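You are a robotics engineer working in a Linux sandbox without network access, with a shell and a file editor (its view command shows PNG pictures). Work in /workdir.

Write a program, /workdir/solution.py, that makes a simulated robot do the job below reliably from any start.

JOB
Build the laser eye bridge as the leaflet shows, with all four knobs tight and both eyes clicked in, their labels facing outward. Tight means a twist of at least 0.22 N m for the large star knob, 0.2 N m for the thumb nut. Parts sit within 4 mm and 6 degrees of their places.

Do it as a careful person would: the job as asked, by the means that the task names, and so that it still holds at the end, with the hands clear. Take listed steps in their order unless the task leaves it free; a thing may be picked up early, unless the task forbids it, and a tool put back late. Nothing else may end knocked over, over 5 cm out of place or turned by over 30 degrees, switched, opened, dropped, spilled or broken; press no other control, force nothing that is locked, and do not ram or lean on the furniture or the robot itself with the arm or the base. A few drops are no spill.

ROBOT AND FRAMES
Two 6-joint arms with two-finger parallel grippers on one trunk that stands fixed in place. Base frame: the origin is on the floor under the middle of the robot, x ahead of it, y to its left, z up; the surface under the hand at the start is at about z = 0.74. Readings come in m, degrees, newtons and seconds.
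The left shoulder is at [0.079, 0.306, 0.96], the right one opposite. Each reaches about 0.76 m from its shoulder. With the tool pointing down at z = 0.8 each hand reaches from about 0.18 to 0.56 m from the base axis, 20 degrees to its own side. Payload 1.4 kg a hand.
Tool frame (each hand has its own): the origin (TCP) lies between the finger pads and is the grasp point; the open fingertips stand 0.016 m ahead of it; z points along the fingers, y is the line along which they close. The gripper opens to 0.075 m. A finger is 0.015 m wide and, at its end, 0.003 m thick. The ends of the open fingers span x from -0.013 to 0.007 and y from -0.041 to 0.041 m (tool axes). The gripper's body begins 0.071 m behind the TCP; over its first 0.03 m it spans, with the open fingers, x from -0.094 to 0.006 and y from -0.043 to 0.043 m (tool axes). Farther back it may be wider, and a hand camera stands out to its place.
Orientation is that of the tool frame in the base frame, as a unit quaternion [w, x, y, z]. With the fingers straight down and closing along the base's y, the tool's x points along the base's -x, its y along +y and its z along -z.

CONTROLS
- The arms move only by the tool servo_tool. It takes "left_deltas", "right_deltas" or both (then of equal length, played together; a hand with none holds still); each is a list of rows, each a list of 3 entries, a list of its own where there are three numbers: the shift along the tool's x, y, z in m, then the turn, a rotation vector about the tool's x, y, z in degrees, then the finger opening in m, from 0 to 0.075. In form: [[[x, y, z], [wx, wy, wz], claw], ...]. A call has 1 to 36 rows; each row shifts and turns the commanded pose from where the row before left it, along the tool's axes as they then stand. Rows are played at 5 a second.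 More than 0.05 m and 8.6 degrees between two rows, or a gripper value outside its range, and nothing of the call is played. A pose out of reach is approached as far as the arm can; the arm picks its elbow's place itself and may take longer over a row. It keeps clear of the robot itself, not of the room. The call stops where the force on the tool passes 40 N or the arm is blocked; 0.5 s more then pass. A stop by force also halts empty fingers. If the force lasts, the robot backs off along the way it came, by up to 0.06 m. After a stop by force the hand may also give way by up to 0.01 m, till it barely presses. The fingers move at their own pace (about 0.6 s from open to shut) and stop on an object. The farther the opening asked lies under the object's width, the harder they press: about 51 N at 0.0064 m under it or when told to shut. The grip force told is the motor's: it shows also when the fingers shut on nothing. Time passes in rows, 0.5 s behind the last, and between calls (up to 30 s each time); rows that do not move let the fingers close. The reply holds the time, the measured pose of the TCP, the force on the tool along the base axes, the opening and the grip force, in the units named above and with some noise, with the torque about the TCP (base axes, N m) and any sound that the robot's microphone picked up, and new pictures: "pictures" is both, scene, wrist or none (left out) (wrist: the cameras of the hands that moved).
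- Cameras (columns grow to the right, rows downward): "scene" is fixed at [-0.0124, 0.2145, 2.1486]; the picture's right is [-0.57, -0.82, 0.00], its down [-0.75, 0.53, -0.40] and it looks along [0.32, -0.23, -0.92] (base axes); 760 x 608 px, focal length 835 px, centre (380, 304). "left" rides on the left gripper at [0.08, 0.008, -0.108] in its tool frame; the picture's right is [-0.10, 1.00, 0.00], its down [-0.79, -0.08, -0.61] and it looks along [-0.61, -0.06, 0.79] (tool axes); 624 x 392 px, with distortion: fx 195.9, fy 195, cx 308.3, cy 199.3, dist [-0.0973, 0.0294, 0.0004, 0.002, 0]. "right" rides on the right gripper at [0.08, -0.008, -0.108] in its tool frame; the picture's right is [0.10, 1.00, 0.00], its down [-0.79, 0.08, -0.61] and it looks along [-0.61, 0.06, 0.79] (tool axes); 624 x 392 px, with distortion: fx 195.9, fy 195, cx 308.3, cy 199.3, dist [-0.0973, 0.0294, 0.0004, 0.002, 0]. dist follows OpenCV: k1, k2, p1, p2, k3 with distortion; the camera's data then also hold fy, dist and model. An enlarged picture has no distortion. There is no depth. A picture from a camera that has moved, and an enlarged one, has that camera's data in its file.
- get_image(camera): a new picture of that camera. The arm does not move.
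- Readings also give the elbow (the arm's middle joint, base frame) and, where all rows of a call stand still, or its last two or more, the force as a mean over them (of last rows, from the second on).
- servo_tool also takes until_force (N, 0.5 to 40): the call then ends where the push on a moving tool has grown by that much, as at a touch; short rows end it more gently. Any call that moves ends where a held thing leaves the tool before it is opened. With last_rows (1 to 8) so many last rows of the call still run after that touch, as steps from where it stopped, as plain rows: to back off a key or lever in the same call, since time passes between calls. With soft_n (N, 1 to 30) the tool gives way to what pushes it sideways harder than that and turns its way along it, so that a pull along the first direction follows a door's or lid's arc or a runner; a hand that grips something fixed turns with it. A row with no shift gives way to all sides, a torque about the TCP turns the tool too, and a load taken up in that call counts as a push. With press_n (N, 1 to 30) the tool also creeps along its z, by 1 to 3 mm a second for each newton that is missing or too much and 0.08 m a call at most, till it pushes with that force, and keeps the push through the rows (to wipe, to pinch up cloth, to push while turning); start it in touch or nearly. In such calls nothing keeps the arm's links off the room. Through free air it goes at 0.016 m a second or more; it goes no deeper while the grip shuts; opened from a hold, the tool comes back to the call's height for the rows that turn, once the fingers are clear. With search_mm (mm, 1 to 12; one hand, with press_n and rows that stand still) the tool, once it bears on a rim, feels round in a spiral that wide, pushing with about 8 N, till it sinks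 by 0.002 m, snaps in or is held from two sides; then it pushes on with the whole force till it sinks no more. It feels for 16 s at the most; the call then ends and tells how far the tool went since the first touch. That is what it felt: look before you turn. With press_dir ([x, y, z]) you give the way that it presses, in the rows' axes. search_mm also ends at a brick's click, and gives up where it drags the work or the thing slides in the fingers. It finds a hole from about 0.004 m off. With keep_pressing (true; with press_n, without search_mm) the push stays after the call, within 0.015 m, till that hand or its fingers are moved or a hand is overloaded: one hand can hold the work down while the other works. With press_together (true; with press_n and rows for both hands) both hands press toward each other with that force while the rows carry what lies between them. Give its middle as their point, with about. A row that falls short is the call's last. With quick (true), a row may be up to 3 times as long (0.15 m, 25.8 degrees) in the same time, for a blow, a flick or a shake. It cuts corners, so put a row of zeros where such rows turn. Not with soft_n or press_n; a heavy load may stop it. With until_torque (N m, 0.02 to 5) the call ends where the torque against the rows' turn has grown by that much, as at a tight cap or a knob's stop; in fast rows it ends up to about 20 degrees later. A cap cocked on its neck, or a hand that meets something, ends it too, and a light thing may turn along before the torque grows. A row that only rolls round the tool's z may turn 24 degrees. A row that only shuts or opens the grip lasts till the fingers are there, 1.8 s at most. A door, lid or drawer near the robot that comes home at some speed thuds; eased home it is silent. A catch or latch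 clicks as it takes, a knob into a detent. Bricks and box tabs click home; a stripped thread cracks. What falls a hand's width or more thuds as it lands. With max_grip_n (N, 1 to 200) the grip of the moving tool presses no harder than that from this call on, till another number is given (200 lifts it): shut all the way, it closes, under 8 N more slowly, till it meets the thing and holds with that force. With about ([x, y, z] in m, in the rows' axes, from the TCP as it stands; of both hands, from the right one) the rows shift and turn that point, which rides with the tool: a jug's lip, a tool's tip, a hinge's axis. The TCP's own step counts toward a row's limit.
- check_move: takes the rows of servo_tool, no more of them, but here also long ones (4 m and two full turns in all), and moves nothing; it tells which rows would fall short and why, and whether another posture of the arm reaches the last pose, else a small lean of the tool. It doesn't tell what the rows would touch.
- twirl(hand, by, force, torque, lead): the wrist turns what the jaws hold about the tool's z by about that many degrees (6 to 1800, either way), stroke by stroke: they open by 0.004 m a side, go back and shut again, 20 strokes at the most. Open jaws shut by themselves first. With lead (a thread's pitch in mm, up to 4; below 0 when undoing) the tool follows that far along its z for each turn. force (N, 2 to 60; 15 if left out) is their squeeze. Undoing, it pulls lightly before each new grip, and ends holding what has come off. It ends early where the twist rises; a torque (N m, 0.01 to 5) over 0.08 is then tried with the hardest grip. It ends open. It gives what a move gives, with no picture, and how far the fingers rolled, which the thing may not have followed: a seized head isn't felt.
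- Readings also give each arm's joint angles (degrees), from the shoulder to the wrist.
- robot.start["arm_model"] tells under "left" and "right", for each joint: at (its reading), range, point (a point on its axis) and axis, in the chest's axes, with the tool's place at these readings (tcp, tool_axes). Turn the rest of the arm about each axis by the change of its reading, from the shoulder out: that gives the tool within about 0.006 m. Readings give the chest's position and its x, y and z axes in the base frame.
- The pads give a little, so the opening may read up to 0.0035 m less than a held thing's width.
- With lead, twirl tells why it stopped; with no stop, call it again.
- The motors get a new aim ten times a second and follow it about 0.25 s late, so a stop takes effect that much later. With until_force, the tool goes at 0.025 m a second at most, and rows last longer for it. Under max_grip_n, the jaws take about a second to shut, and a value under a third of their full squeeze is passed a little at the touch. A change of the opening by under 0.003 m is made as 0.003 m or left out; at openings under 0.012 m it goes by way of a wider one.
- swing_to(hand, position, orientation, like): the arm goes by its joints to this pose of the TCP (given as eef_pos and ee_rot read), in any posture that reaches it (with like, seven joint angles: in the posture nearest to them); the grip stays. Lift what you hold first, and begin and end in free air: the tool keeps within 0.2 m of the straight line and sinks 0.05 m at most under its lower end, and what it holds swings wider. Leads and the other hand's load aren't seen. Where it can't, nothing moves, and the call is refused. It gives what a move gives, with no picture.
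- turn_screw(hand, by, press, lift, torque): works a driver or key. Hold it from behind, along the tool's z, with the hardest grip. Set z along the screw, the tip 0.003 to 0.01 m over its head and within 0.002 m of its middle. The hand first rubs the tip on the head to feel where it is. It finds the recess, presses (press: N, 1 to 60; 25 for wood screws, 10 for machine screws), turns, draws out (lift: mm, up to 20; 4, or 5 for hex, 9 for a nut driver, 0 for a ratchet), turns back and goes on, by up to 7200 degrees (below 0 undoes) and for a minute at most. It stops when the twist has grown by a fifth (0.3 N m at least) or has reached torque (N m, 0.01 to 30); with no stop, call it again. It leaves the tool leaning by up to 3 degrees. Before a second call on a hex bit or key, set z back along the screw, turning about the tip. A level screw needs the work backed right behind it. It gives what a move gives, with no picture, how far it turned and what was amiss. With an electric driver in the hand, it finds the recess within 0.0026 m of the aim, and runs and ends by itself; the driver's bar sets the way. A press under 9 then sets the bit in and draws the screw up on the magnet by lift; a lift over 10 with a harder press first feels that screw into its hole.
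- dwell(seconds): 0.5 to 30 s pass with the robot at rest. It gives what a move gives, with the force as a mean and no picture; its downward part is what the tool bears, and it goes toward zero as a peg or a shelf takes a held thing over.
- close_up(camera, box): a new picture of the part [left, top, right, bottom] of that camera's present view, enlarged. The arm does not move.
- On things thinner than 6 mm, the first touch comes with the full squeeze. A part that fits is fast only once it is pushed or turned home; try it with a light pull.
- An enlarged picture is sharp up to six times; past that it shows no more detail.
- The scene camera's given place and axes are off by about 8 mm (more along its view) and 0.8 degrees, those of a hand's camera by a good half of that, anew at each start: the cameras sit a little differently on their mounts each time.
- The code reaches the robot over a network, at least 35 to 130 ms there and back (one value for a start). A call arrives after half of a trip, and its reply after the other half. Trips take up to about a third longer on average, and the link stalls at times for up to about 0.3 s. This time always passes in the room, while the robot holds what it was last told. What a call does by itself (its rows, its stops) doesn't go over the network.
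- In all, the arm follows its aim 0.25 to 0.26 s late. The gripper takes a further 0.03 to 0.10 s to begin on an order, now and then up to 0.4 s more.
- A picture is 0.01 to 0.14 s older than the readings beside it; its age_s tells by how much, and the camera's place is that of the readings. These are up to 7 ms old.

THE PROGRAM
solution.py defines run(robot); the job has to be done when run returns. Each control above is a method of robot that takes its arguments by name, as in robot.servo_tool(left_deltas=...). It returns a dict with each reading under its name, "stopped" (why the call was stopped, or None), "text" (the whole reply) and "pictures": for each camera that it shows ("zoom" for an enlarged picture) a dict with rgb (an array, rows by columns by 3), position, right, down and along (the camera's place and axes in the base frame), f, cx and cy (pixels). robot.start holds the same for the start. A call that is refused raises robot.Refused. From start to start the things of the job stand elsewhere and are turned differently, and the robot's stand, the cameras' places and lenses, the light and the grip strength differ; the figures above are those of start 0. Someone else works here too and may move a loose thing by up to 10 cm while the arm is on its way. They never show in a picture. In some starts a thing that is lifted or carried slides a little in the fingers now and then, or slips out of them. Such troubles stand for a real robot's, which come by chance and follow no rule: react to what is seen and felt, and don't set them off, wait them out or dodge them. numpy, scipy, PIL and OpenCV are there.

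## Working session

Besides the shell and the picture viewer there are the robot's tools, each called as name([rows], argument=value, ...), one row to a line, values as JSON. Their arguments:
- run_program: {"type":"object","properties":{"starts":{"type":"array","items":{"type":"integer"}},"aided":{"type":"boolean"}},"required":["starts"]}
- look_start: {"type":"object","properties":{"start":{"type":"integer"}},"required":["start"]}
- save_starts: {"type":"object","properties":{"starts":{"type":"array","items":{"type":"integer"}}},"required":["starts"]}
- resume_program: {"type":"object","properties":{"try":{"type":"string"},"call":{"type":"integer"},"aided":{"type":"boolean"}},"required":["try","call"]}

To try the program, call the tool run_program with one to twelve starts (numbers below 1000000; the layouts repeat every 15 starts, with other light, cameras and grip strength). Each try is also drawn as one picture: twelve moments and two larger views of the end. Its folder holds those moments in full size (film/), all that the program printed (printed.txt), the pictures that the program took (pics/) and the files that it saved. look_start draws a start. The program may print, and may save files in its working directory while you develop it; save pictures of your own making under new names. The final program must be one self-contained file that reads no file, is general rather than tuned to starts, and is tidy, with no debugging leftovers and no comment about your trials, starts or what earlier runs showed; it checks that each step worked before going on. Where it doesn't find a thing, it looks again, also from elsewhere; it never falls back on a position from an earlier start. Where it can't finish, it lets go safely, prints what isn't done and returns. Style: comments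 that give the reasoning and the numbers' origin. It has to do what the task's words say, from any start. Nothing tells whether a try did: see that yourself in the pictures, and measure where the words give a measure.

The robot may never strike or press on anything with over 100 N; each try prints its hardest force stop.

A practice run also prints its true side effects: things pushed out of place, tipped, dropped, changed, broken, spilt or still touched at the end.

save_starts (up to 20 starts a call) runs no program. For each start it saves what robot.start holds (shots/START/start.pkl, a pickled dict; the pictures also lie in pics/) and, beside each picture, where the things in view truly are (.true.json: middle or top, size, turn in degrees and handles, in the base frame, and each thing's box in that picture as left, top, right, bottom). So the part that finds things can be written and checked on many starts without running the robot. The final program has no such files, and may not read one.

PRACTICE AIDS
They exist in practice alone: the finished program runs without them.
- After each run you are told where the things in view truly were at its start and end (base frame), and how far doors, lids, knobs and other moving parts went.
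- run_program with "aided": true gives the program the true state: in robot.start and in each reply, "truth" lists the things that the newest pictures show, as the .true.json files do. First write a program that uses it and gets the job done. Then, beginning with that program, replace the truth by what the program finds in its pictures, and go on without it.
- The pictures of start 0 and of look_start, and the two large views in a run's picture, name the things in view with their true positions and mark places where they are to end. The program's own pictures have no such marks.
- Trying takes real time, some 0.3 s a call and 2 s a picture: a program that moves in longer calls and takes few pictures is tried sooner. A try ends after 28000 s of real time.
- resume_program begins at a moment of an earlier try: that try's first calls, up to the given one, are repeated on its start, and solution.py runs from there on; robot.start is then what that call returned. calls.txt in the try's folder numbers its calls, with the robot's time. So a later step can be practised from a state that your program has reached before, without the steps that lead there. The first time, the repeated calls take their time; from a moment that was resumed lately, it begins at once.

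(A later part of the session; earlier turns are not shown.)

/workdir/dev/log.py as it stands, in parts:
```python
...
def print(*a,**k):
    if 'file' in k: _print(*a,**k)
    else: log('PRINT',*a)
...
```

```bash
cd /workdir && cat src/80_screw.py src/90_job.py; cat dev/hooks.py
```

```text
# ----------------------------------------------------------------------------------------------
# Fastening: knobs are screwed down, eyes are pressed home
# ----------------------------------------------------------------------------------------------

PITCH = 1.25 * MM
# A seated knob resists by 0.02 N m more with each degree. About 0.1 N m of a reading is the wrist's
# own friction, so this reading is well over the 0.22 N m that the job asks for.
TIGHT = 0.5
# Where the upper pad meets an eye, in the eye's frame; the fingertip then stays 6 mm short of the hanger's web.
EYE_TOP = np.array([0, -6, 50]) * MM
STACK = (51 + POCKET_FLOOR) * MM            # from there to the hanger's underside, while the eye sits on its catch


class Fastening(Joining):
    def wrench(self, thing):
        """The best arm, its tool pose at the start of a stroke, and the stroke: a whole number of lobes.

        The arms cannot point straight down this far out, so the leaning hand swings round the knob.
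        """
        kind, obstacles = thing.kind, Obstacles(self.bench.obstacles([thing]).rows[1:])
        upright = frame(p=thing.T[:3, 3]) @ turn(2, np.arctan2(thing.T[1, 0], thing.T[0, 0]))
        tools = (upright @ turn(2, -np.arange(0, 360, 10) * DEG))[:, None] @ kind.grasps[kind.costs == 0]
        options = []
        for arm in self.bench.arms:
            costs = strain(arm, tools, kind.widths[0] + RELEASE, shift(z=np.array([-0.008, 0.01])), obstacles, True)
            for steps in (6, 12, 18):
                worst = np.max([np.roll(costs, -step, 0) for step in range(steps + 1)], 0)
                best = np.unravel_index(worst.argmin(), worst.shape)
                options.append((worst[best] + 24 / steps, arm, tools[best], steps * 10 * DEG))
        cost, *best = min(options, key=lambda option: option[0])
        if np.isinf(cost):
            raise Mishap("no hand can turn the %s" % kind.name)
        return best

    def screw_down(self, seat):
        bench, thing, home = self.bench, seat.thing, seat.home
        (arm, tool, stroke), flats, assumed = self.wrench(thing), thing.kind.widths[0], thing.T
        bench.go(arm, self.above(arm, tool, flats + RELEASE), flats + RELEASE)
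        height = self.gauge(arm, seat)
        if height is None:              # hidden from here; the grip will tell whether it is there
            thing.T, height = assumed, assumed[2, 3] - home[2, 3]
        axis = thing.T[:3, 3]
        tool = frame(p=axis - assumed[:3, 3]) @ tool
        arm.line(tool)
        arm.settle(tool, spread(1, 1.5), rounds=3)

        def poses(start, end, step):
            angles = np.linspace(start, end, 2 + int(abs(end - start) / step))[1:]
            return about(axis, turn(2, -angles)) @ tool

        def angle():
            return -difference(arm.tool, about(axis, turn(2, -stroke / 2)) @ tool)[5] + stroke / 2

        tight, descent = False, PITCH * stroke / (2 * np.pi)
        for count in range(int((height + 2 * PITCH) / descent) + 2):
            # 3 mm under the knob's width, the grip is half as hard as it can be and slips before it can do harm.
            arm.grip(flats - 3 * MM)
            if arm.reply[arm.name + "_finger_force"] < 3:
                arm.grip(flats + RELEASE)
                thing.loose = True
                raise Mishap("the %s is not between the fingers" % thing.kind.name)
            arm.aim = arm.links
            watch = {"until_torque": 0.12} if height < PITCH + descent else {}      # a watched turn is slow
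            if arm.bear_down(poses(0, stroke, 7 * DEG), TOUCH * (count < 3), **watch) or arm.twist > TIGHT / 2:
                tight = self.tighten(arm, stroke - angle())
            arm.relax()
            arm.grip(flats + RELEASE)
            if tight:
                break
            sunk = min(descent, max(height, 0))
            height, axis, tool = height - sunk, axis - sunk * UP, shift(z=-sunk) @ tool
            arm.aim = arm.links
            arm.follow(arm.paced(np.vstack([arm.links, arm.true.links(poses(angle(), 0, 15 * DEG))]), 1.15))
        closing = arm.tool[:3, 1]
        thing.T = frame(p=axis) @ turn(2, np.arctan2(-closing[0], closing[1]))
        seen = self.inspect(seat, arm)
        height = height if seen is None else seen
        thing.T = frame(thing.T[:3, :3], home[:3, 3] + height * UP)
        if not tight or height > 2 * MM:
            raise Mishap("the %s is not tight yet" % thing.kind.name)
        seat.done = True

    @staticmethod
    def tighten(arm, room_left):
        """Turns on with the hardest grip, in steps that add 0.3 N m at the most. True once the knob is tight."""
        arm.grip(0)
        arm.aim, start, twists = arm.links, arm.tool, []
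        for angle in np.arange(2 * DEG, min(room_left + 8 * DEG, 50 * DEG), 2 * DEG):
            arm.bear_down([about(place(start, PINCH), turn(2, -angle)) @ start], 0)
            twists.append(arm.twist)
            if arm.twist > TIGHT:
                return True
        # A weak grip slips before that; four readings over 0.4 N m prove as much.
        return sum(twist > 0.8 * TIGHT for twist in twists) >= 4

    def clamp(self, thing):
        """The best arm to pinch an eye into its hanger, and its tool poses in the eye's frame: in front and round them."""
        poses = []
        for heading, tilt, side in itertools.product(range(40, 141, 5), range(78, 91, 2), (-1, 1)):
            hand = pointing(heading * DEG, tilt * DEG) @ turn(2, side * np.pi / 2)
            there = frame(p=EYE_TOP) @ hand @ shift(y=-side * STACK / 2) @ frame(p=-PINCH)
            poses.append([frame(p=-0.026 * level_axis(heading)) @ there, there])
        tools, options = thing.T @ np.array(poses), []
        for arm in self.bench.arms:
            costs = strain(arm, tools, OPEN, np.eye(4)[None], self.bench.obstacles(), most_lean=np.pi).max(1)
            costs = costs - 25 * tools[:, 1, 2, 2]          # each degree off level takes 1 mm from the lower finger's hold
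            options.append((costs.min(), arm, *poses[costs.argmin()]))
        cost, *best = min(options, key=lambda option: option[0])
        if np.isinf(cost):
            raise Mishap("no hand can press the %s home" % thing.kind.name)
        return best

    def press_home(self, seat):
        """Pinches an eye into its hanger, one finger over and one under them, till it is heard to snap in.

        The catch takes up to 25 N. To push so hard, the soft arm would have to be wound up by 10 cm
        and would leap if it slipped; the jaws give twice that force and put no load on the bridge.
        """
        thing = seat.thing
        arm, front, there = self.clamp(thing)
        self.bench.go(arm, arm.true.links(thing.T @ front), OPEN)
        arm.settle(thing.T @ front, spread(3, 1.5), rounds=2)
        seen = self.see_seat(arm, seat, self.views_of(arm, seat, thing.T), thing.T)
        home = thing.T if seen is None else seen            # the open jaws have 1 cm to spare on either side
        goal = shift(z=-1.5 * MM) @ home @ there            # the upper finger is to touch first
        try:
            arm.line(goal, 0.15)
            arm.settle(goal, spread([1.5, 3, 1.5], 2), rounds=4)
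            arm.grip(STACK + 6 * MM)
            arm.grip(0)
            seat.pinches += abs(arm.width + 2 * MM - STACK) < 2.5 * MM          # catch and pads give 1 mm each
        finally:
            arm.grip(OPEN)
            arm.aim = arm.links
            arm.line(home @ front, 0.15, free=False)
        # A snap can go unheard; an eye that two full pinches have held all the way down is in.
        if seat.pinches + self.snapped() < 2:
            raise Mishap("the %s has not clicked in" % thing.kind.name)
        seat.done = True

    def snapped(self):
        return any(sound in arm.heard for arm in self.bench.arms for sound in ("snap", "click"))


# ----------------------------------------------------------------------------------------------
# The job
# ----------------------------------------------------------------------------------------------

TRIES = 40                      # steps, mishaps included, that one seat may take; it needs 2 to 6
PATIENCE = 4                    # mishaps with one grasp, after which the part is taken anew


class Job:
    def __init__(self, robot):
        self.bench = Bench(robot)
        self.survey, self.hands, self.seats = Survey(self.bench), Fastening(self.bench), leaflet_steps()
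        self.fumbles = 0

    def get_ready(self):
        bench = self.bench
        for arm in bench.arms:
            arm.swing(arm.home)
            arm.take_stock()
        if not self.survey.find([BASE]):
            raise GiveUp("the base is nowhere to be seen")
        Calibrator(bench).run()
        self.survey.find()
        bench.unknown = [] if bench.all_of(LEAFLET) else UNSURVEYED[1:]

    def holder(self):
        return next((arm for arm in self.bench.arms if arm.held), None)

    def loose(self, kind):
        return [thing for thing in self.bench.all_of(kind) if thing.loose]

    def open_seats(self, kind):
        return [seat for seat in self.seats if seat.kind is kind and not seat.done]

    def advance(self, seat):
        """Takes one step toward filling a seat; True once that is done."""
        if self.holder():
            self.deliver(self.holder(), self.holder().held.kind is not seat.kind)
        elif not seat.thing:
            self.fetch(seat)
        elif seat.thing.loose:
            self.hands.accept(seat)
        elif seat.screwed:
            self.hands.screw_down(seat)
        else:
            self.hands.press_home(seat)
        return seat.done

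    def fetch(self, seat):
        self.survey.catch_up()
        if not self.loose(seat.kind):
            self.survey.refuted = []
            self.survey.find([seat.kind])
        if not self.loose(seat.kind):
            raise GiveUp("the %s is nowhere to be seen" % seat.kind.name)
        options = [(Plan(self.bench, thing, seat).pick(), thing) for thing in self.loose(seat.kind) if thing.sure]
        options = [(choice, thing) for choice, thing in options if np.isfinite(choice.cost)]
        unsure = [thing for thing in self.loose(seat.kind) if not thing.sure]
        if options:
            choice, thing = min(options, key=lambda option: option[0].cost)
            self.hands.pick(thing, choice)
        elif unsure:
            self.hands.orient(min(unsure, key=lambda thing: thing.middle[0]))
        else:                           # unless a closer look finds it lying otherwise
            for thing in self.loose(seat.kind):
                self.bench.forget(thing)
            raise Mishap("the %s is out of reach" % seat.kind.name)

    def deliver(self, arm, to_table):
        """Takes the held thing to its seat, or to a place on the way there."""
        seat, index, T = self.open_seats(arm.held.kind)[0], None, None
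        if self.fumbles < 2 * PATIENCE:
            to_table = to_table or not arm.held.sure or self.fumbles >= PATIENCE
            index, T = Plan(self.bench, arm.held, seat).put(arm, to_table)
        if index is None:
            self.hands.set_aside(arm)
        elif index:
            self.hands.put_down(arm, T)
        else:
            self.hands.join(arm, seat, T)

    def bring_forward(self):
        """Takes one step in fetching the parts that the bridge would put almost out of reach; True if none is left."""
        if self.holder():
            self.deliver(self.holder(), True)
        self.survey.catch_up()
        base = self.bench.all_of(BASE)[0]
        for thing in self.bench.things:
            x, y, _ = place(inverse(base.T), thing.middle)
            if thing.loose and thing.kind is not POST and y > 0 and abs(x) < 0.25:
                seat = self.open_seats(thing.kind)[-1]
                bridge = [row for each in self.seats[:self.seats.index(seat)]
                          for row in Thing(each.kind, base.T @ each.local, built=True).obstacles()]
                plan = Plan(self.bench, thing, seat)
                if Plan(self.bench, thing, seat, bridge).ease() > plan.ease() + REGRASP:
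                    choice = plan.pick(to_table=True)
                    if np.isfinite(choice.cost):
                        self.hands.pick(thing, choice)
                        return False
        return True

    def recover(self):
        """After a mishap: notes what has left the hands, and draws them back from whatever they touch."""
        bench = self.bench
        reply = bench.robot.dwell(seconds=1)
        for arm in bench.arms:
            arm.take(reply)
            if arm.held and arm.width < 3 * MM:
                arm.held.T = arm.tool @ arm.in_hand
                bench.forget(arm.held)
                arm.held = None
            if np.abs(arm.sent - arm.q).max() > 4 * DEG:
                arm.swing(arm.q)
            if bench.obstacles().gap(*arm.balls(arm.links, arm.width, arm.load)) < BERTH / 2:
                self.hands.rise(arm)

    def persist(self, step, tries=TRIES):
        """Repeats a step through mishaps till it tells that it is done. False if it never does."""
        shaken = False
        for _ in range(tries):
            try:
                if shaken:
                    shaken = False
                    self.recover()
                if not self.holder():
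                    self.fumbles = 0
                if step():
                    return True
            except (Mishap, self.bench.robot.Refused) as mishap:
                print("Step not done, as %s; trying again." % mishap)
                shaken, self.fumbles = True, self.fumbles + 1
        return False

    def build(self):
        for seat in self.seats:
            if seat is self.seats[1]:           # the last moment at which nothing tall stands on the base
                self.persist(self.bring_forward, 12)
            if not self.persist(lambda: self.advance(seat)):
                raise GiveUp("the %s cannot be put in its place" % seat.kind.name)

    def stand_clear(self):
        """Sets down whatever is still held, and takes both hands away."""
        self.recover()
        if self.holder():
            self.deliver(self.holder(), True)
        for arm in self.bench.arms:
            self.bench.park(arm)
        return True


def run(robot):
    job = Job(robot)
    try:
        job.get_ready()
        job.build()
        print("The bridge is built: all four knobs are tight and both eyes are clicked in.")
    except (GiveUp, Mishap, robot.Refused) as reason:
        undone = ", ".join(seat.kind.name for seat in job.seats if not seat.done)
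        print("Stopped, as %s. Not in place and fast: %s." % (reason, undone))
    if not job.persist(job.stand_clear, 12):
        print("The hands could not be taken away.")
# ---- dev hooks ----
import pickle,time,os,sys,traceback
np.set_printoptions(suppress=True,precision=2,linewidth=200)
class Dev: n=0;calls=0;t0=time.time();bench=None;simt=0;save=True
def log(*a): print('[%d c%d %.0fs]'%(Dev.simt,Dev.calls,time.time()-Dev.t0),*a,flush=True,file=LOG)
LOG=open('log.txt','a') if os.path.exists('solution.py') and os.getcwd()!='/workdir' else sys.stdout
def oops(): traceback.print_exc(file=LOG);LOG.flush();sys.stdout.write(traceback.format_exc().splitlines()[-1]+'\n')
def ps(T): return '(%s | %s)'%(' '.join('%.1f'%v for v in T[:3,3]/MM),' '.join('%.1f'%v for v in Rotation.from_matrix(T[:3,:3]).as_euler('ZYX')/DEG))
def ds(d): return '[%s | %s]'%(' '.join('%.2f'%v for v in d[:3]/MM),' '.join('%.2f'%v for v in d[3:]/DEG))
def snap(view,items,label,others=()):
    Dev.n+=1
    im=view.image.clip(0,255).astype(np.uint8).copy()
    for k,(sh,T) in enumerate(items):
        for p in outline(sh,T,view,others,6).pixels: cv2.circle(im,tuple(np.round(p*16).astype(int).tolist()),14,((255,255,0),(0,255,255),(255,0,255))[k%3],-1,cv2.LINE_AA,4)
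    if view.camera!='scene': im=im[::-1,::-1].copy()
    cv2.putText(im,'%d c%d %s'%(Dev.n,Dev.calls,label),(3,14),0,0.5,(255,255,255),1,cv2.LINE_AA)
    cv2.imwrite('d%04d.jpg'%Dev.n,im[:,:,::-1],[1,88]);return Dev.n
class Spy:
    def __init__(s,robot): s.r=robot;s.start=robot.start;s.Refused=robot.Refused
    def __getattr__(s,n):
        f=getattr(s.__dict__['r'],n)
        def g(**k):
            Dev.calls+=1;r=f(**k);Dev.simt=r.get('time_s',Dev.simt)
            if r.get('stopped'): log('STOPPED',n,r['stopped'])
            for l in r.get('text','').split('\n'):
                if 'sound' in l or 'heard' in l: log('SOUND',l)
            return r
        return g
def wrap(owner,name):
    def deco(g):
        f=getattr(owner,name) if not isinstance(owner,dict) else owner[name]
        h=lambda *a,**k:g(f,*a,**k)
        if isinstance(owner,dict): owner[name]=h
        else: setattr(owner,name,h)
    return deco
NAMES={id(v.shape):v.name for v in list(globals().values()) if isinstance(v,Kind)}
import io,base64,zlib
KINDS={v.name:v for v in list(globals().values()) if isinstance(v,Kind)}
class Pk(pickle.Pickler):
    def persistent_id(s,o):
        if isinstance(o,Kind): return ('k',o.name)
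        if isinstance(o,Spy): return ('r',0)
        if isinstance(o,np.ndarray) and o.size>20000: return ('z',o.shape,str(o.dtype))
        if isinstance(o,dict) and 'time_s' in o: return ('n',0)
        if isinstance(o,type) and o.__name__ in globals() and globals()[o.__name__] is o and o.__module__ not in('collections','scipy.spatial._qhull'): return ('c',o.__name__)
class Un(pickle.Unpickler):
    def persistent_load(s,p):
        return {'k':lambda:KINDS[p[1]],'r':lambda:Dev.spy,'s':lambda:KINDS[p[1]].shape,'z':lambda:np.zeros(p[1],p[2]),'n':lambda:None,'c':lambda:globals()[p[1]]}[p[0]]()
def checkpoint(job,label=''):
    f=io.BytesIO();Pk(f).dump((job.bench,[(s.thing,s.done,s.home) for s in job.seats],Dev.calls,Dev.n,Dev.simt));open('ck%04d.bin'%Dev.calls,'wb').write(zlib.compress(f.getvalue()));log('=== checkpoint',Dev.calls,label)
def restore(robot,b64):
    Dev.spy=Spy(robot);bench,th,Dev.calls,Dev.n,Dev.simt=Un(io.BytesIO(zlib.decompress(base64.b64decode(b64)))).load()
    job=Job.__new__(Job);job.bench=bench;job.survey=Survey(bench);job.hands=[c for c in globals().values() if isinstance(c,type) and issubclass(c,Handling)][-1](bench);job.seats=leaflet_steps()
    for s,t in zip(job.seats,th):
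        if isinstance(t,tuple): s.thing,s.done,s.home=(*t,None)[:3];continue
        s.thing=t;s.done=t is not None
        if t is not None and s.kind is not SPACER: t.T[:3,3]=(bench.all_of(BASE)[0].T@s.local)[:3,3]
        elif t is not None: t.T=bench.all_of(BASE)[0].T@s.local
    for t in bench.things: t.__dict__.setdefault('sure',not(t.loose and t.kind.markings))
    bench.__dict__.setdefault('lost',[]);job.fumbles=0
    for a in bench.arms: a.heard='';a.reply=robot.start;a.calibrate(a.true.x)
    return job
STATE=None

import copy as _copy
def dump(n,views,**k):
    V=[]
    for v in views:
        w=_copy.copy(v);w.image=w.mask=w.grains=None;V.append((w,cv2.imencode('.jpg',v.image.astype(np.uint8),[1,97,cv2.IMWRITE_JPEG_SAMPLING_FACTOR,cv2.IMWRITE_JPEG_SAMPLING_FACTOR_444])[1].tobytes(),cv2.imencode('.png',v.mask)[1].tobytes()))
    class P2(Pk):
        def persistent_id(s,o):
            if isinstance(o,Shape) and id(o) in NAMES: return ('s',NAMES[id(o)])
            return None if isinstance(o,np.ndarray) else Pk.persistent_id(s,o)
    P2(open('f%04d.bin'%n,'wb')).dump(dict(views=V,**k))
```

```bash
cd /workdir && cut -c1-170 runs/037_start52/log.txt | grep -v '  fit ' | head -90
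```

```text
[2 c4 4s]   scan scene +base [512. -39. 740.] up[-0.  0.  1.]
[152 c77 559s]   scan scene +leaflet [836.  21. 848.] up[-0.  0.  1.] +rack [626. 240. 755.] up[0. 0. 1.] +post [626. 210. 813.] up[0. 0. 1.] +post [626. 270. 813.] up[0.
[152 c77 559s] base [489.29 -49.16 747.11] (497.9 -49.2 740.0 | -90.5 0.0 0.0)
[152 c77 559s] cross bar [618.95 -79.79 747.24] (619.0 -79.8 739.0 | 74.7 -0.2 -0.1)
[152 c77 559s] hanger [ 589.19 -327.89  759.39] (598.2 -312.6 739.4 | -30.4 0.1 0.0)
[152 c77 559s] hanger [ 427.53 -120.78  760.41] (445.1 -119.6 740.3 | -86.5 0.2 -0.3)
[152 c77 559s] laser eye [ 362.27 -224.8   750.53] (340.9 -237.8 750.5 | 121.5 0.0 89.9)
[152 c77 559s] laser eye [ 523.78 -422.1   749.79] (505.5 -405.0 749.7 | 46.9 0.0 89.7)
[152 c77 559s] leaflet [836.19  21.09 848.07] (726.7 9.2 738.4 | -83.7 0.1 0.3)
[152 c77 559s] post [625.98 209.91 812.86] (625.9 210.0 744.9 | 89.5 -0.0 0.0)
[152 c77 559s] post [626.48 269.91 812.9 ] (626.4 270.0 745.0 | 89.5 -0.0 0.0)
[152 c77 559s] rack [626.19 239.95 754.94] (626.2 240.0 738.9 | 89.5 -0.0 0.0)
[152 c77 559s] reflector strip [ 328.19 -338.38  748.33] (328.2 -338.4 740.8 | 54.3 0.1 0.1)
[152 c77 559s] spacer [547.99 299.48 749.96] (548.0 299.5 741.0 | -0.1 0.1 0.1)
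[152 c77 559s] spacer [338.49 284.22 750.06] (338.5 284.2 741.1 | 0.1 0.2 0.1)
[152 c77 559s] star knob [412.64  48.28 757.16] (412.6 48.3 740.0 | 55.1 0.0 0.0)
[152 c77 559s] star knob [416.65 219.68 756.95] (416.7 219.7 739.8 | 31.2 -0.0 0.0)
[152 c77 559s] thumb nut [623.41 343.01 756.2 ] (623.4 343.0 741.1 | 9.6 0.1 0.0)
[152 c77 559s] thumb nut [471.6  341.23 756.54] (471.6 341.2 741.4 | -2.9 0.1 0.0)
[152 c77 559s] === checkpoint 77 reflector strip
[152 c78 560s]   scan scene
[213 c79 563s]   go right [-25.  43. 101.  62. -15.  12.] err [ 0.11 -0.48  0.46 -0.35 -0.09  0.01] 61s
[213 c80 564s]   votes reflector strip [1. 0.] 0.11/0.06 pic 2
[213 c80 564s] === checkpoint 80 reflector strip
[213 c81 565s]   scan scene
[213 c81 567s] PICK reflector strip [ 327.6  -338.99  748.53] right cost 4.3 tilt 20 open 42 pinch [-0.  0. 16.]
[215 c82 568s]    grip 42.0 -> 41.6 0.1 moved [-0.24 0.95 -1.13 | 0.33 0.15 -0.14]
[220 c83 570s]   go right [-12.  13. 136.  22. -19. -68.] err [ 0.01  0.11  0.16 -0.14 -0.04  0.15] 7s
[222 c85 571s]    line  err [1.00 -0.79 1.52 | 0.02 -0.26 -0.30] F [0.1, 0.0, 1.1] sag [-0.17 -0.09  0.1   0.   -0.05  0.03]
[223 c87 572s]    line  err [1.05 -0.74 0.66 | -0.24 -0.25 0.46] F [0.3, 0.4, 1.7] sag [-0.17 -0.12  0.07  0.02 -0.01 -0.12]
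[223 c87 572s]    settle [1.05 -0.74 0.66 | -0.24 -0.25 0.46] -> [1.05 -0.74 0.66 | -0.24 -0.25 0.46] True 0
[225 c89 574s]    grip 0.0 -> 23.2 60.7 moved [0.03 -0.61 0.12 | -0.00 -0.04 0.00]
[227 c90 576s]    line  err [2.30 -0.48 2.32 | -0.09 -0.33 0.05] F [0.1, 0.7, -1.9] sag [-0.17 -0.2  -0.18  0.21 -0.01 -0.12]
[227 c91 576s]   picked True moved [1.09 0.30 -0.21 | -0.07 -0.24 0.06] in hand pinch [ 0.    0.05 15.53]
[227 c91 576s] === checkpoint 91 reflector strip held
[231 c92 581s]   go right [ 29.  46.  71.  51. -18. -61.] err [-0.32 -0.74  0.99 -0.3  -0.09 -0.05] 4s
[233 c94 583s]    line  err [-5.69 -1.73 -6.23 | -0.12 0.82 -0.12] F [2.1, 0.9, 2.3] sag [-0.16  0.18  0.49 -0.31 -0.3  -0.04]
Traceback (most recent call last):
  File "solution.py", line 2833, in run
    if not job.persist(lambda:job.advance(seat),24): break
           ~~~~~~~~~~~^^^^^^^^^^^^^^^^^^^^^^^^^^^^^
  File "solution.py", line 2618, in persist
    if step():
       ~~~~^^
  File "solution.py", line 2833, in <lambda>
    if not job.persist(lambda:job.advance(seat),24): break
                              ~~~~~~~~~~~^^^^^^
  File "solution.py", line 2684, in <lambda>
    h=lambda *a,**k:g(f,*a,**k)
                    ~^^^^^^^^^^
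  File "solution.py", line 2811, in _
    checkpoint(self,seat.kind.name+(' held' if self.holder() else ''));return f(self,seat)
                                                                              ~^^^^^^^^^^^
  File "solution.py", line 2529, in advance
    self.deliver(self.holder(), self.holder().held.kind is not seat.kind)
    ~~~~~~~~~~~~^^^^^^^^^^^^^^^^^^^^^^^^^^^^^^^^^^^^^^^^^^^^^^^^^^^^^^^^^
  File "solution.py", line 2571, in deliver
    self.hands.join(arm, seat, T)
    ~~~~~~~~~~~~~~~^^^^^^^^^^^^^^
  File "solution.py", line 2330, in join
    thing.T = self.enter(arm, seat, T)
              ~~~~~~~~~~^^^^^^^^^^^^^^
  File "solution.py", line 2270, in enter
    home = self.offer(arm, seat, copy)
  File "solution.py", line 2250, in offer
    home = self.line_up(arm, seat, copy)
  File "solution.py", line 2209, in line_up
    home = self.measure(arm, seat, copy, home)
  File "solution.py", line 2684, in <lambda>
    h=lambda *a,**k:g(f,*a,**k)
                    ~^^^^^^^^^^
TypeError: _() takes 5 positional arguments but 6 were given
[233 c94 583s] === checkpoint 94 end
[237 c96 586s]    line  err [1.46 0.51 7.74 | 0.31 -0.58 -0.09] F [-0.6, 0.0, -2.1] sag [-0.16 -0.22  0.39 -0.04 -0.3  -0.04]
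[237 c96 588s] PUT reflector strip (390.0 -460.0 740.0 | -60.0 0.0 0.0)
[244 c97 593s]   go right [-24.  25. 116.  20.  11.  32.] err [-0.16 -0.14  0.67 -0.34 -0.17  0.19] 7s
[246 c99 595s]    line  err [1.57 -1.64 0.15 | -0.37 -0.31 -0.12] F [0.5, -0.6, 1.0] sag [-0.12 -0.15  0.17 -0.19 -0.18 -0.09]
[246 c99 595s]    settle [1.57 -1.64 0.15 | -0.37 -0.31 -0.12] -> [1.57 -1.64 0.15 | -0.37 -0.31 -0.12] True 0
[250 c102 598s]    grip 26.5 -> 26.0 0.1 moved [-0.04 0.06 -0.18 | 0.01 0.03 0.01]
[252 c104 599s]    grip 35.0 -> 35.0 0.0 moved [0.08 0.16 0.00 | 0.01 -0.01 0.02]
[254 c105 599s]    line  err [0.87 -0.21 1.34 | -0.16 -0.22 0.12] F [0.0, 1.3, -2.1] sag [-0.12 -0.22  0.17 -0.22 -0.18 -0.16]
[254 c106 600s]   put True [-1.40 1.01 1.29 | -0.17 0.20 0.03]
[257 c107 601s]   go right [-52.   5.  96.  69.  -1.  -7.] err [-0.13 -0.37  0.44 -0.25 -0.31  0.22] 3s
```

```bash
cd /workdir && ls runs/037_start52 runs/037_start52/film runs/037_start52/pics | head -120; tail -30 runs/037_start52/printed.txt | cut -c1-400; tail -40 runs/037_start52/calls.txt | cut -c1-200
```

```text
runs/037_start52:
calls.txt
ck0077.bin
ck0080.bin
ck0091.bin
ck0094.bin
d0001.jpg
d0002.jpg
d0003.jpg
d0004.jpg
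d0005.jpg
d0006.jpg
d0007.jpg
d0008.jpg
d0009.jpg
f0001.bin
f0003.bin
f0004.bin
f0005.bin
f0006.bin
f0007.bin
f0008.bin
f0009.bin
film
film.png
log.txt
pics
printed.txt
solution.py

runs/037_start52/film:
00_0s.png
01_22s.png
02_41s.png
03_64s.png
04_83s.png
05_100s.png
06_123s.png
07_153s.png
08_184s.png
09_210s.png
10_225s.png
11_258s.png

runs/037_start52/pics:
000_left.json
000_left.png
000_right.json
000_right.png
000_scene.json
000_scene.png
003_scene.json
003_scene.png
004_zoom.json
004_zoom.png
006_zoom.json
006_zoom.png
008_zoom.json
008_zoom.png
011_zoom.json
011_zoom.png
013_zoom.json
013_zoom.png
016_zoom.json
016_zoom.png
018_zoom.json
018_zoom.png
021_zoom.json
021_zoom.png
023_zoom.json
023_zoom.png
026_zoom.json
026_zoom.png
029_zoom.json
029_zoom.png
031_zoom.json
031_zoom.png
034_zoom.json
034_zoom.png
037_zoom.json
037_zoom.png
041_zoom.json
041_zoom.png
043_zoom.json
043_zoom.png
046_zoom.json
046_zoom.png
049_zoom.json
049_zoom.png
052_zoom.json
052_zoom.png
055_zoom.json
055_zoom.png
057_zoom.json
057_zoom.png
060_zoom.json
060_zoom.png
062_zoom.json
062_zoom.png
065_zoom.json
065_zoom.png
068_zoom.json
068_zoom.png
070_zoom.json
070_zoom.png
073_zoom.json
073_zoom.png
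076_zoom.json
076_zoom.png
077_scene.json
077_scene.png
078_zoom.json
078_zoom.png
079_zoom.json
079_zoom.png
081_zoom.json
081_zoom.png
082_zoom.json
082_zoom.png
083_zoom.json
TypeError: _() takes 5 positional arguments but 6 were given
done 0
68 199.9 s close_up
69 204.1 s close_up
70 206.3 s close_up
71 206.8 s close_up
72 207.6 s close_up
73 208.1 s close_up
74 208.9 s close_up
75 209.1 s close_up
76 209.3 s close_up
77 209.6 s close_up
78 209.8 s get_image
79 213.3 s servo_tool
80 213.4 s close_up
81 213.5 s get_image
82 215.7 s servo_tool
83 220.4 s servo_tool
84 220.5 s close_up
85 222.1 s servo_tool
86 222.2 s close_up
87 223.8 s servo_tool
88 223.9 s close_up
89 225.2 s servo_tool
90 227.2 s servo_tool
91 227.3 s close_up
92 231.4 s servo_tool
93 231.4 s close_up
94 233.7 s servo_tool
95 235.3 s dwell
96 237.5 s servo_tool
97 244.7 s servo_tool
98 244.8 s close_up
99 246.9 s servo_tool
100 248.5 s servo_tool
101 249.4 s servo_tool
102 250.5 s servo_tool
103 251.5 s servo_tool
104 252.7 s servo_tool
105 254.5 s servo_tool
106 254.6 s close_up
107 257.4 s servo_tool
```

```bash
cd /workdir && cat src/40_arm.py src/50_bench.py
```

```text
# ----------------------------------------------------------------------------------------------
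# An arm: its calibration, its camera, and motion that allows for soft, sticky joints
# ----------------------------------------------------------------------------------------------

OPEN = 0.075
# From pushing on the table and from the lag of the readings behind the command.
STIFFNESS = np.array([80., 80., 80., 10., 10., 10.])                    # N m a radian
FRICTION = np.array([0.22, 0.7, 0.45, 0.35, 0.4, 0.3]) * DEG            # how far a command leads a moving joint
SCATTER = np.array([0.08, 0.12, 0.2, 0.15, 0.12, 0.12]) * DEG           # how far off a nudged joint stops
MOST_SAG = np.array([1, 2, 2, 2.5, 2.5, 1.5]) * DEG                     # a greater lag means that the hand is held up
TEAMS = np.array(list(itertools.product((0, 1), repeat=6)))[1:]         # all choices of joints
# The unknowns of a calibration: name, usual values, and how much they may differ from these.
ERRORS = (("zero", np.zeros(6), np.array([1, 1, 1, 3, 3, 2]) * DEG),
          ("root", np.zeros(6), spread([10, 10, 5], 0.7)),
          ("mount", np.zeros(6), spread(6, 0.4)),
          ("play", np.array([0.15, 0.04, 0.01, 0.01, 0.04, 0.04]) * DEG, np.array([3, 2, 1, 1, 2, 2]) * DEG / 100),
          ("droop", np.array([0, 0.15, 0, 0.2, 0.25, 0]) * DEG, np.array([0.001, 2, 2, 2, 1.5, 0.001]) * DEG / 10))


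class Calibration:
    """Where an arm and its camera truly are, given its readings.

    Besides an offset of each joint, the whole arm seems shifted and tilted at its root. Seen against
    the base, that error fades as the arm stretches, as if no joint gave more than 8 degrees to it.
    """

    def __init__(self, shoulder, camera, x):
        self.x, self.shoulder = x, frame(p=shoulder)
        self.zero, self.root, mount, self.play, self.droop = (usual + part * size for (_, usual, size), part
                                                              in zip(ERRORS, x.reshape(-1, 6)))
        self.mount = camera @ pose_of(mount)

    def angles(self, links):
        q = links + self.zero
        q = q + self.droop * gravity_load(q)
        tip, J = levers(q)
        error = np.concatenate([self.root[:3] + np.cross(self.root[3:], tip), self.root[3:] + 0 * tip], -1)
        more = np.linalg.solve(J @ np.swapaxes(J, -1, -2) + 2e-4 * np.eye(6), J @ error[..., None])[..., 0]
        return q + more / np.maximum(np.abs(more).max(-1, keepdims=True) / (8 * DEG), 1)

    def tool(self, links):
        return self.shoulder @ chain(self.angles(links))[3]

    def links(self, T, rounds=4):
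        """The inverse of `tool`. Each round leaves about a tenth of the error."""
        angles = joints_for(inverse(self.shoulder) @ T)
        links, reached = angles - self.zero, angles[..., 2] > ELBOW_STRAIGHT + DEG
        for _ in range(rounds):
            links[reached] += angles[reached] - self.angles(links[reached])
        return links


class Arm:
    """`links` are the joint readings less the gears' play; all paths are given in these."""

    def __init__(self, robot, name):
        self.robot, self.name, self.side = robot, name, 1 if name == "left" else -1
        model = robot.start["arm_model"][name]
        self.shoulder = np.array([*model["point"][0][:2], robot.start["chest position"][2] + model["point"][1][2]])
        self.q = self.from_degrees(model["at"])
        self.camera = inverse(self.read_pose(self.q)) @ given_pose(robot.start["pictures"][name])
        self.calibrate(np.zeros(6 * len(ERRORS)))
        self.centres, self.radii, self.opens = hand_balls(self.side)
        self.slack = np.zeros(6)            # where each gear stands in its play, -1 to 1
        self.sag = np.zeros(6)              # the lead that each joint needs beyond friction and known load
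        self.sent, self.aim = self.q.copy(), self.q.copy()       # the command, and the links it is to give
        self.band = FRICTION + self.true.play
        self.width = robot.start[name + "_width"]
        self.opening = min(self.width, OPEN)
        self.reply, self.lens = robot.start, View(robot.start["pictures"][name], name, np.eye(4))
        self.held, self.in_hand, self.heard = None, None, ""
        self.home = self.true.links(shift(0.24, 0.53 * self.side, 0.99) @ pointing(45 * DEG * self.side, 10 * DEG))

    def calibrate(self, x):
        self.true = Calibration(self.shoulder, self.camera, x)

    def from_degrees(self, readings):
        """The seven readings (one of them a dummy) as the angles of `chain`; the left arm is mirrored."""
        signs = np.array([-self.side, 1, 1, 1, -self.side, -self.side])
        return (np.array(readings, float)[[0, 1, 3, 4, 5, 6]] - [0, 0, 0, 0, 90, 0]) * signs * DEG

    def read_pose(self, q):
        return frame(p=self.shoulder) @ chain(q)[3]

    @property
    def links(self):
        return self.q - self.true.play * self.slack

    @property
    def tool(self):
        return self.true.tool(self.links)

    @property
    def camera_pose(self):
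        return self.tool @ self.true.mount

    @property
    def twist(self):
        """The torque that resists a clockwise turn about the upright."""
        return self.reply[self.name + "_moment"][2]

    @property
    def load(self):
        """Points on the held thing, in the tool frame."""
        return place(self.in_hand, self.held.kind.balls) if self.held else None

    def sees(self, tools, points, width):
        """For each tool pose: which points its camera shows, well inside the picture and past the fingers."""
        local = (points - tools[:, None, :3, 3]) @ tools[:, :3, :3]
        x, y, z = np.moveaxis(place(inverse(self.true.mount), local), -1, 0)
        hidden = hand_shape(width).hides(local.reshape(-1, 3), self.true.mount[:3, 3]).reshape(x.shape)
        return (np.abs(x) < 1.3 * z) & (np.abs(y) < 0.9 * z) & ~hidden

    def balls(self, links, width, load=None):
        """Centres and radii of balls that fill hand and forearm, and the points of a load in the tool frame."""
        elbow, end, wrist, tool = chain(self.true.angles(links))
        width = np.broadcast_to(width, links.shape[:-1])
        hand = self.centres + self.opens[:, None] * width[..., None, None] * Y
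        if load is not None:
            hand = np.concatenate([hand, np.broadcast_to(load, hand.shape[:-2] + load.shape)], -2)
        hand = hand @ np.swapaxes(tool[..., :3, :3], -1, -2) + tool[..., None, :3, 3]
        motor = wrist[..., :3, 3] - 0.065 * wrist[..., :3, 0]
        arm = np.stack([motor] + [end + (elbow - end) * t for t in np.linspace(0, 1, 6)], -2)
        radii = np.r_[np.full(7, 0.042), self.radii, np.zeros(0 if load is None else len(load))]
        return self.shoulder + np.concatenate([arm, hand], -2), radii

    def all_balls(self):
        """The whole arm as it stands."""
        centres, radii = self.balls(self.links, self.width)
        upper = np.linspace(centres[6], self.shoulder - 0.06 * UP, 8)
        return np.vstack([centres, upper]), np.r_[radii, np.full(8, 0.06)]

    # -- readings ------------------------------------------------------------------------------

    def refine(self, q, pose, T, sigma):
        """Joint readings are rounded to 0.1 degrees; a pose read with them is finer."""
        J = jacobian(pose, q) / sigma[:, None]
        return q + np.linalg.solve(J.T @ J + np.eye(6) / (0.04 * DEG) ** 2, J.T @ (difference(T, pose(q)) / sigma))

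    def take(self, reply, passed=()):
        """Takes in the readings of a reply. `passed` are the readings expected on the way there."""
        self.reply, before = reply, self.q
        w, *xyz = reply[self.name + "_ee_rot"]
        T = frame(Rotation.from_quat([*xyz, w]).as_matrix(), reply[self.name + "_eef_pos"])
        self.q = self.refine(self.from_degrees(reply[self.name + "_joint angles"]), self.read_pose, T, spread(0.1, 0.05))
        self.width = reply[self.name + "_width"]
        self.heard += str(reply.get("heard") or "")
        moved = np.where(np.abs(self.q - before) > 0.04 * DEG, self.q - before, 0)
        self.slack = np.clip(self.slack + moved / np.maximum(self.true.play, 1e-4), -1, 1)
        for q in passed:
            self.slack = np.where(np.abs(self.q - q) > 0.6 * DEG, np.sign(self.q - q), self.slack)

    def view(self, picture):
        self.q = self.refine(self.q, lambda q: self.read_pose(q) @ self.camera, given_pose(picture), spread(0.1, 0.01))
        view = View(picture, self.name, self.camera_pose)
        view.paint(view.mask, hand_shape(self.width), self.tool, 0.5 * MM)
        return view

    # -- motion --------------------------------------------------------------------------------

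    def swing(self, q):
        """A move by the joints. Afterwards the commanded pose, which no reading tells, is known."""
        T = self.read_pose(q)
        x, y, z, w = Rotation.from_matrix(T[:3, :3]).as_quat()
        self.take(self.robot.swing_to(hand=self.name, position=T[:3, 3].tolist(), orientation=[w, x, y, z]), [self.q])
        self.sent, self.aim = q.copy(), self.links

    def take_stock(self):
        """In free air, a lead of the command that friction cannot explain has to be sag."""
        self.aim = self.links
        lead = self.sent - self.aim - self.bearing(self.aim)
        self.sag = np.clip(np.clip(self.sag, lead - 1.5 * self.band, lead + 1.5 * self.band), -MOST_SAG, MOST_SAG)

    def lead_for(self, links, force, point):
        """How far the command has to lead the links for a point of the tool to exert a force."""
        return jacobian(lambda q: chain(q + self.true.zero)[3] @ frame(p=point), links)[:3].T @ force / STIFFNESS

    def bearing(self, links):
        """The lead that bears the weight of what the hand holds."""
        if not self.held:
            return np.zeros(6)
        return self.lead_for(links, self.held.kind.weight * UP, place(self.in_hand, self.held.kind.middle))

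    def rows_to(self, start, end, opening, quick):
        """Rows that lead the command from one set of joint angles to another."""
        limit = 3 if quick else 1
        for count in itertools.count(1):
            poses = chain(np.linspace(start, end, count + 1))[3]
            steps = vector_of(inverse(poses[:-1]) @ poses[1:])
            if length(steps[:, :3]).max() < 0.049 * limit and length(steps[:, 3:]).max() < 8.5 * DEG * limit:
                return [[step[:3].tolist(), (step[3:] / DEG).tolist(), float(opening)] for step in steps]

    def follow(self, path, opening=None, free=True, rest=1, push=0., **options):
        """Drives the links along a path, a row for each entry, and tells why it was stopped, if it was.

        The command of a moving joint is at the front edge of its dead band, that of a resting joint
        in the middle, where the robot's own rounding of the pose does not stir it. `push` is a further
        lead. A path that is not `free` may touch things, so its lag tells nothing about the joints.
        """
        path = np.reshape(path, (-1, 6))
        openings = np.broadcast_to(self.opening if opening is None else opening, len(path))
        before, passed = self.links, np.vstack([self.aim, path[:-1]])
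        ways = np.sign(path - passed) * (np.abs(path - passed) > 0.003 * DEG)
        rows = []
        for links, way, more, self.opening in zip(path, ways, np.broadcast_to(push, path.shape), openings):
            command = links + self.band * way + self.bearing(links) + self.sag + more
            rows += self.rows_to(self.sent, command, self.opening, options.get("quick"))
            self.sent, self.aim = command, links
        rows += [[[0, 0, 0], [0, 0, 0], float(self.opening)]] * rest
        for first in range(0, len(rows), 36):
            try:
                reply = self.robot.servo_tool(**{self.name + "_deltas": rows[first:first + 36]}, **options)
            except self.robot.Refused as refusal:
                reply = {**self.robot.dwell(seconds=0.5), "stopped": str(refusal)}
            if reply["stopped"]:
                self.take(reply)
                self.sent, self.aim = self.q.copy(), self.links
                self.swing(self.q)
                return reply["stopped"]
        self.take(reply, passed + self.true.play * self.slack)
        if free:
            if np.abs(self.aim - self.links).max() > 8 * DEG:
                self.swing(self.q)
                return "it fell short of its aim"
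            self.learn(ways[-1], self.links - before)

    def learn(self, way, moved):
        """Corrects the leads: where a joint has moved, the command is at the edge of its dead band."""
        lag = self.aim - self.links
        stirred = (way == 0) * np.sign(moved) * (np.abs(moved) > 0.1 * DEG)
        surprise = lag * np.abs(way) + (lag * np.abs(stirred) - self.band * stirred)
        self.sag = self.sag + surprise * np.where(np.abs(moved) > 0.04 * DEG, 0.3, 0.8)
        self.band = np.clip(self.band + 0.08 * surprise * (way + stirred), 0.4 * FRICTION, 2 * FRICTION)
        self.take_stock()

    def paced(self, corners, pace=1.):
        """A path through joint-space corners, 35 mm or 7 degrees a row, that eases in and out."""
        fine = np.vstack([np.linspace(a, b, 8, endpoint=False) for a, b in zip(corners, corners[1:])] + [corners[-1]])
        poses = chain(fine)[3]
        steps = vector_of(inverse(poses[:-1]) @ poses[1:])
        effort = np.max([length(steps[:, :3]) / 0.035, length(steps[:, 3:]) / (7 * DEG),
                         np.abs(np.diff(fine, axis=0)).max(1) / (7 * DEG)], 0) / pace
        clock = np.r_[0, np.cumsum(effort + 1e-9)]
        count = int(np.ceil(clock[-1] + 1.5))
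        speeds = np.minimum(np.minimum(0.5 * np.arange(1, count + 1), 0.12 * 3. ** np.minimum(np.arange(count), 3)[::-1]), 1)
        marks = np.cumsum(speeds) / speeds.sum() * clock[-1]
        return np.stack([np.interp(marks, clock, joint) for joint in fine.T], 1)

    def straight(self, T, pace=0.3):
        """The path on which the tool goes straight to T."""
        start = self.true.tool(self.aim)
        way = difference(T, start)
        share = np.linspace(0, 1, 2 + int(length(way[:3]) / 0.006 + length(way[3:]) / (3 * DEG)))[:, None]
        poses = frame(p=share * way[:3]) @ about(start[:3, 3], pose_of(share * np.r_[0, 0, 0, way[3:]])) @ start
        links = self.true.links(poses[1:])
        if room(links).min() < -3.5 * DEG:
            raise Mishap("a pose is out of reach")
        return self.paced(np.vstack([self.aim, links]), pace)

    def line(self, T, pace=0.3, **options):
        stopped = self.follow(self.straight(T, pace), **options)
        if stopped:
            raise Mishap("the %s hand was stopped: %s" % (self.name, stopped))

    def settle(self, goal, tolerance, point=np.eye(4), rounds=10):
        """Nudges `point`, a frame on the tool, till it is within `tolerance` of goal.

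        Every joint that moves may stop a little off, so as few as will do are used.
        """
        for _ in range(rounds):
            error = difference(goal, self.tool @ point) / tolerance
            if np.abs(error).max() < 1:
                return True
            J = jacobian(lambda links: self.true.tool(links) @ point, self.links) / tolerance[:, None]
            parts = J * TEAMS[:, None]
            across = np.swapaxes(parts, 1, 2)
            steps = np.linalg.solve(across @ parts + np.eye(6) / (3 * DEG) ** 2, across @ error[:, None])[..., 0]
            expected = (error - steps @ J.T) ** 2 + TEAMS @ (J * SCATTER).T ** 2
            self.nudge(steps[(expected ** 2).sum(1).argmin()])
        return np.abs(difference(goal, self.tool @ point) / tolerance).max() < 1

    def nudge(self, step, shares=(1,), **options):
        self.aim = self.links
        stopped = self.follow(self.aim + np.outer(shares, step), **options)
        if stopped:
            raise Mishap("the %s hand was stopped: %s" % (self.name, stopped))

    def bear_down(self, tools, force, **options):
        """Leads the tool through poses while the fingers push; tells why it was stopped, if it was."""
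        path = self.true.links(np.array(tools))
        push = [self.lead_for(links, -force * UP, PINCH) for links in path]
        return self.follow(path, free=False, rest=2, push=push, **options)

    def dip(self, point):
        """The turn of the shoulder that lowers a frame on the tool, for each metre."""
        return np.array([0, -1 / jacobian(lambda links: self.true.tool(links) @ point, self.links)[2, 1], 0, 0, 0, 0])

    def relax(self):
        """Takes the command back to where the links are, so that the hand pushes on nothing."""
        self.nudge(np.zeros(6), [0], free=False)

    def grip(self, opening, **options):
        self.opening = opening
        self.take(self.robot.servo_tool(**{self.name + "_deltas": [[[0, 0, 0], [0, 0, 0], float(opening)]] * 2}, **options))


# ----------------------------------------------------------------------------------------------
# The bench: what stands where, looking at it, and moving through it
# ----------------------------------------------------------------------------------------------

PARTS = {BAR: 1, STRIP: 1, POST: 2, HANGER: 2, EYE: 2, STAR_KNOB: 2, THUMB_NUT: 2, SPACER: 2}
FURNITURE = [(shift(0.5, 0, TABLE - 0.5), 2, 2, 0.5, 0, 0),           # the table
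             (shift(0, 0, 0.8), 0.165, 0.47, 0.1, 0, 0)]              # the stand that carries the arms
# Until the table is surveyed, the hands stay over the height of a post and short of the leaflet's top.
UNSURVEYED = [(shift(0.6, 0, TABLE), 0.45, 1, 0.165, 0, 0), (shift(1, 0, TABLE), 0.25, 1, 0.26, 0, 0)]
BERTH = 0.02                    # kept from everything in transit; the arm cuts corners by about half of it


class Thing:
    """A thing and its pose. It is loose while it is a part that is not built in yet, and `sure`
    once no flip of that pose is in question."""

    def __init__(self, kind, T, built=False):
        self.kind, self.T, self.loose, self.sure = kind, T, kind in PARTS and not built, not kind.markings

    @property
    def middle(self):
        return place(self.T, self.kind.middle)

    def obstacles(self):
        rows = self.kind.obstacles(self.T, 0 if self.kind in PARTS or self.kind is BASE else 3 * MM)
        if self.kind is BAR and not self.loose:         # a curtain under it: a hand there could not rise
            rows.append((self.T @ shift(z=-0.07), SOCKET_X * MM, 2 * MM, 0.07, 0, 0))
        return rows


class SceneCamera:
    name = "scene"

    def __init__(self, robot):
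        self.camera_pose = given_pose(robot.start["pictures"]["scene"])
        self.lens = self.view(robot.start["pictures"]["scene"])

    def view(self, picture):
        return View(picture, self.name, self.camera_pose)


class Bench:
    def __init__(self, robot):
        self.robot, self.scene = robot, SceneCamera(robot)
        self.arms = [Arm(robot, "left"), Arm(robot, "right")]
        self.things, self.unknown = [], UNSURVEYED
        self.lost = []                  # things that a close look has not found where they were thought to be
        self.chance = np.random.default_rng(0)

    def all_of(self, kind):
        return [thing for thing in self.things if thing.kind is kind]

    def forget(self, thing):
        self.things.remove(thing)
        self.lost.append(thing)

    def around(self, point, radius, without=()):
        """Shapes and poses of the things that come within `radius` of a point."""
        return [(thing.kind.shape, thing.T) for thing in self.things
                if thing not in without and length(thing.middle - point) < radius + thing.kind.radius]

    # -- pictures ------------------------------------------------------------------------------

    def look(self, camera, points=None, margin=0.):
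        """A new picture, enlarged round the given points if there are any."""
        if points is None:
            picture = self.robot.get_image(camera=camera.name)["pictures"][camera.name]
        else:
            lens = camera.lens
            lens.T = camera.camera_pose
            pixels = np.clip(lens.project(points)[0], 0, lens.size)
            low, high = pixels.min(0), pixels.max(0)
            size = (high - low + 2 * lens.pixels(np.mean(points, 0), margin)) / lens.size
            size = np.clip(size.max(), 1 / 6, 0.98) * lens.size            # sharp up to six times
            corner = np.clip((low + high - size) / 2, 0, lens.size - size)
            box = [int(value) for value in (*corner, *(corner + size))]
            picture = self.robot.close_up(camera=camera.name, box=box)["pictures"]["zoom"]
        view = camera.view(picture)
        for arm in self.arms:
            if arm is not camera:
                centres, radii = arm.all_balls()
                view.paint_balls(view.mask, centres, radii + 0.01)
        return view

    def postures(self, arm):
        """Random postures with a fairly upright hand over the table, and their tool poses."""
        low, high = np.array([[-85, -15, 31, 10, -45, -85], [85, 75, 130, 78, 45, 85]]) * DEG
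        links = self.chance.uniform(low, high, (40000, 6))
        tools = arm.true.tool(links)
        good = (np.abs(tools[:, 2, 3] - TABLE - 0.18) < 0.14) & (tools[:, 2, 2] < -np.cos(50 * DEG))
        return links[good], tools[good]

    def vantages(self, points, normals, without=(), count=3):
        """Takes a hand to one place after another from which it sees well the points on faces with
        these normals, and yields its arm there."""
        options = []
        for arm in self.arms:
            links, tools = self.postures(arm)
            eyes = (tools @ arm.true.mount)[:, :3, 3]
            sight = eyes[:, None] - points
            worth = (np.clip((unit(sight) * normals).sum(2), 0.3, 0.65) - 0.3) / np.maximum(length(sight), 0.2)
            best = np.argsort(-worth.mean(1))[:2000]
            worth = worth[best] * arm.sees(tools[best], points, OPEN)
            order = np.argsort(-worth.mean(1))[:400]
            order = order[self.obstacles().gap(*arm.balls(links[best[order]], OPEN)) > 0.025][:80]
            for i, each in zip(best[order], worth[order]):
                for shape, T in self.around(points.mean(0), 0.15, without):
                    each = each * ~shape.hides(place(inverse(T), points), place(inverse(T), eyes[i]))
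                options.append((each.mean() - 0.02 * length(links[i] - arm.links), arm, links[i], eyes[i]))
        for _ in range(count):
            if options:
                _, arm, links, eye = max(options, key=lambda option: option[0])
                options = [option for option in options if length(option[3] - eye) > 0.07]
                self.go(arm, links, OPEN)
                yield arm

    # -- moving --------------------------------------------------------------------------------

    def obstacles(self, without=(), arm=None):
        """All but the given things; for an arm, also the other arm."""
        rows = FURNITURE + self.unknown
        for thing in self.things:
            if thing not in without and all(thing is not each.held for each in self.arms):
                rows = rows + thing.obstacles()
        for other in self.arms:
            if arm is not None and other is not arm:
                centres, radii = other.all_balls()
                rows = rows + [(frame(p=centre), 0, 0, 0, 0, radius + 0.02)
                               for centre, radius in zip(centres, radii) if radius > 0.03]
                rows.append((other.tool @ shift(z=-0.05), 0.1, 0.07, 0.07, 0, 0))
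        return Obstacles(rows)

    def route(self, arm, goal, width, berth=BERTH):
        """Joint-space corners of a free way to `goal`: direct, else over raised or random waypoints."""
        obstacles, load = self.obstacles(arm=arm), arm.load
        ends = np.array([arm.aim, goal])
        tips, gaps = arm.true.tool(ends)[:, :3, 3], obstacles.gap(*arm.balls(ends, width, load))
        checked = {}

        def free(a, b):
            key = (a.tobytes(), b.tobytes())
            if key not in checked:
                path = np.linspace(a, b, 3 + int(np.abs(b - a) @ [1, 1, 1, 0.6, 0.6, 0.3] / (2 * DEG)))
                # Near a tight end the berth may be less; it has to widen on the way out.
                away = length(arm.true.tool(path)[:, None, :3, 3] - tips)
                need = np.minimum((gaps + 0.2 * np.maximum(away - 0.02, 0)).min(1), berth) - 2 * MM
                checked[key] = all((obstacles.gap(*arm.balls(path[part::4], width, load)) >= need[part::4]).all()
                                   for part in (2, 0, 1, 3) if part < len(path))
            return checked[key]

        def raised(links):
            moves = [(0, 0), (7, 0), (15, 0), (15, 20), (28, 0), (28, 25), (42, 15)]
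            return [np.clip(links + np.array([0, -up - back, back, up, 0, 0]) * DEG,
                            np.minimum(links, JOINT_LOW), np.maximum(links, JOINT_HIGH)) for up, back in moves]

        starts, finishes = ([via for via in raised(end) if free(end, via)] for end in ends)
        pairs = sorted(itertools.product(starts, finishes), key=lambda pair: length(np.array(pair) - ends).sum())
        for a, b in pairs:
            if free(a, b):
                return [ends[0], a, b, goal]
        for _ in range(60 if pairs else 0):
            a, b = pairs[self.chance.integers(len(pairs))]
            via = np.clip((a + b) / 2 + self.chance.normal([0, -20, 10, 0, 0, 0], 20) * DEG, JOINT_LOW, JOINT_HIGH)
            if free(a, via) and free(via, b):
                return [ends[0], a, via, b, goal]
        if berth > BERTH / 3:
            return self.route(arm, goal, width, berth / 2)
        raise Mishap("there is no free way for the %s hand" % arm.name)

    def go(self, arm, goal, opening=None, pace=1.):
        """Takes an arm to the given links, after the other has made room."""
        for other in self.arms:
            if other is not arm and goal is not arm.home:
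                self.park(other)
        if not arm.held and opening is not None and opening < arm.opening:
            arm.grip(opening)
        stopped = arm.follow(arm.paced(self.route(arm, goal, arm.width), pace))
        if stopped:
            raise Mishap("the %s hand was stopped on its way: %s" % (arm.name, stopped))
        if not arm.held and opening is not None and opening > arm.opening:
            arm.grip(opening)

    def park(self, arm):
        if np.abs(arm.links - arm.home).max() > 5 * DEG:
            self.go(arm, arm.home)
```

```bash
cd /workdir && python -c "
import cv2,glob,numpy as np
fs=sorted(glob.glob('runs/037_start52/film/*.png'))
print(cv2.imread(fs[0]).shape)
im=cv2.imread('runs/037_start52/film.png');print(im.shape)
"
```

```text
(400, 640, 3)
(1000, 1280, 3)
```

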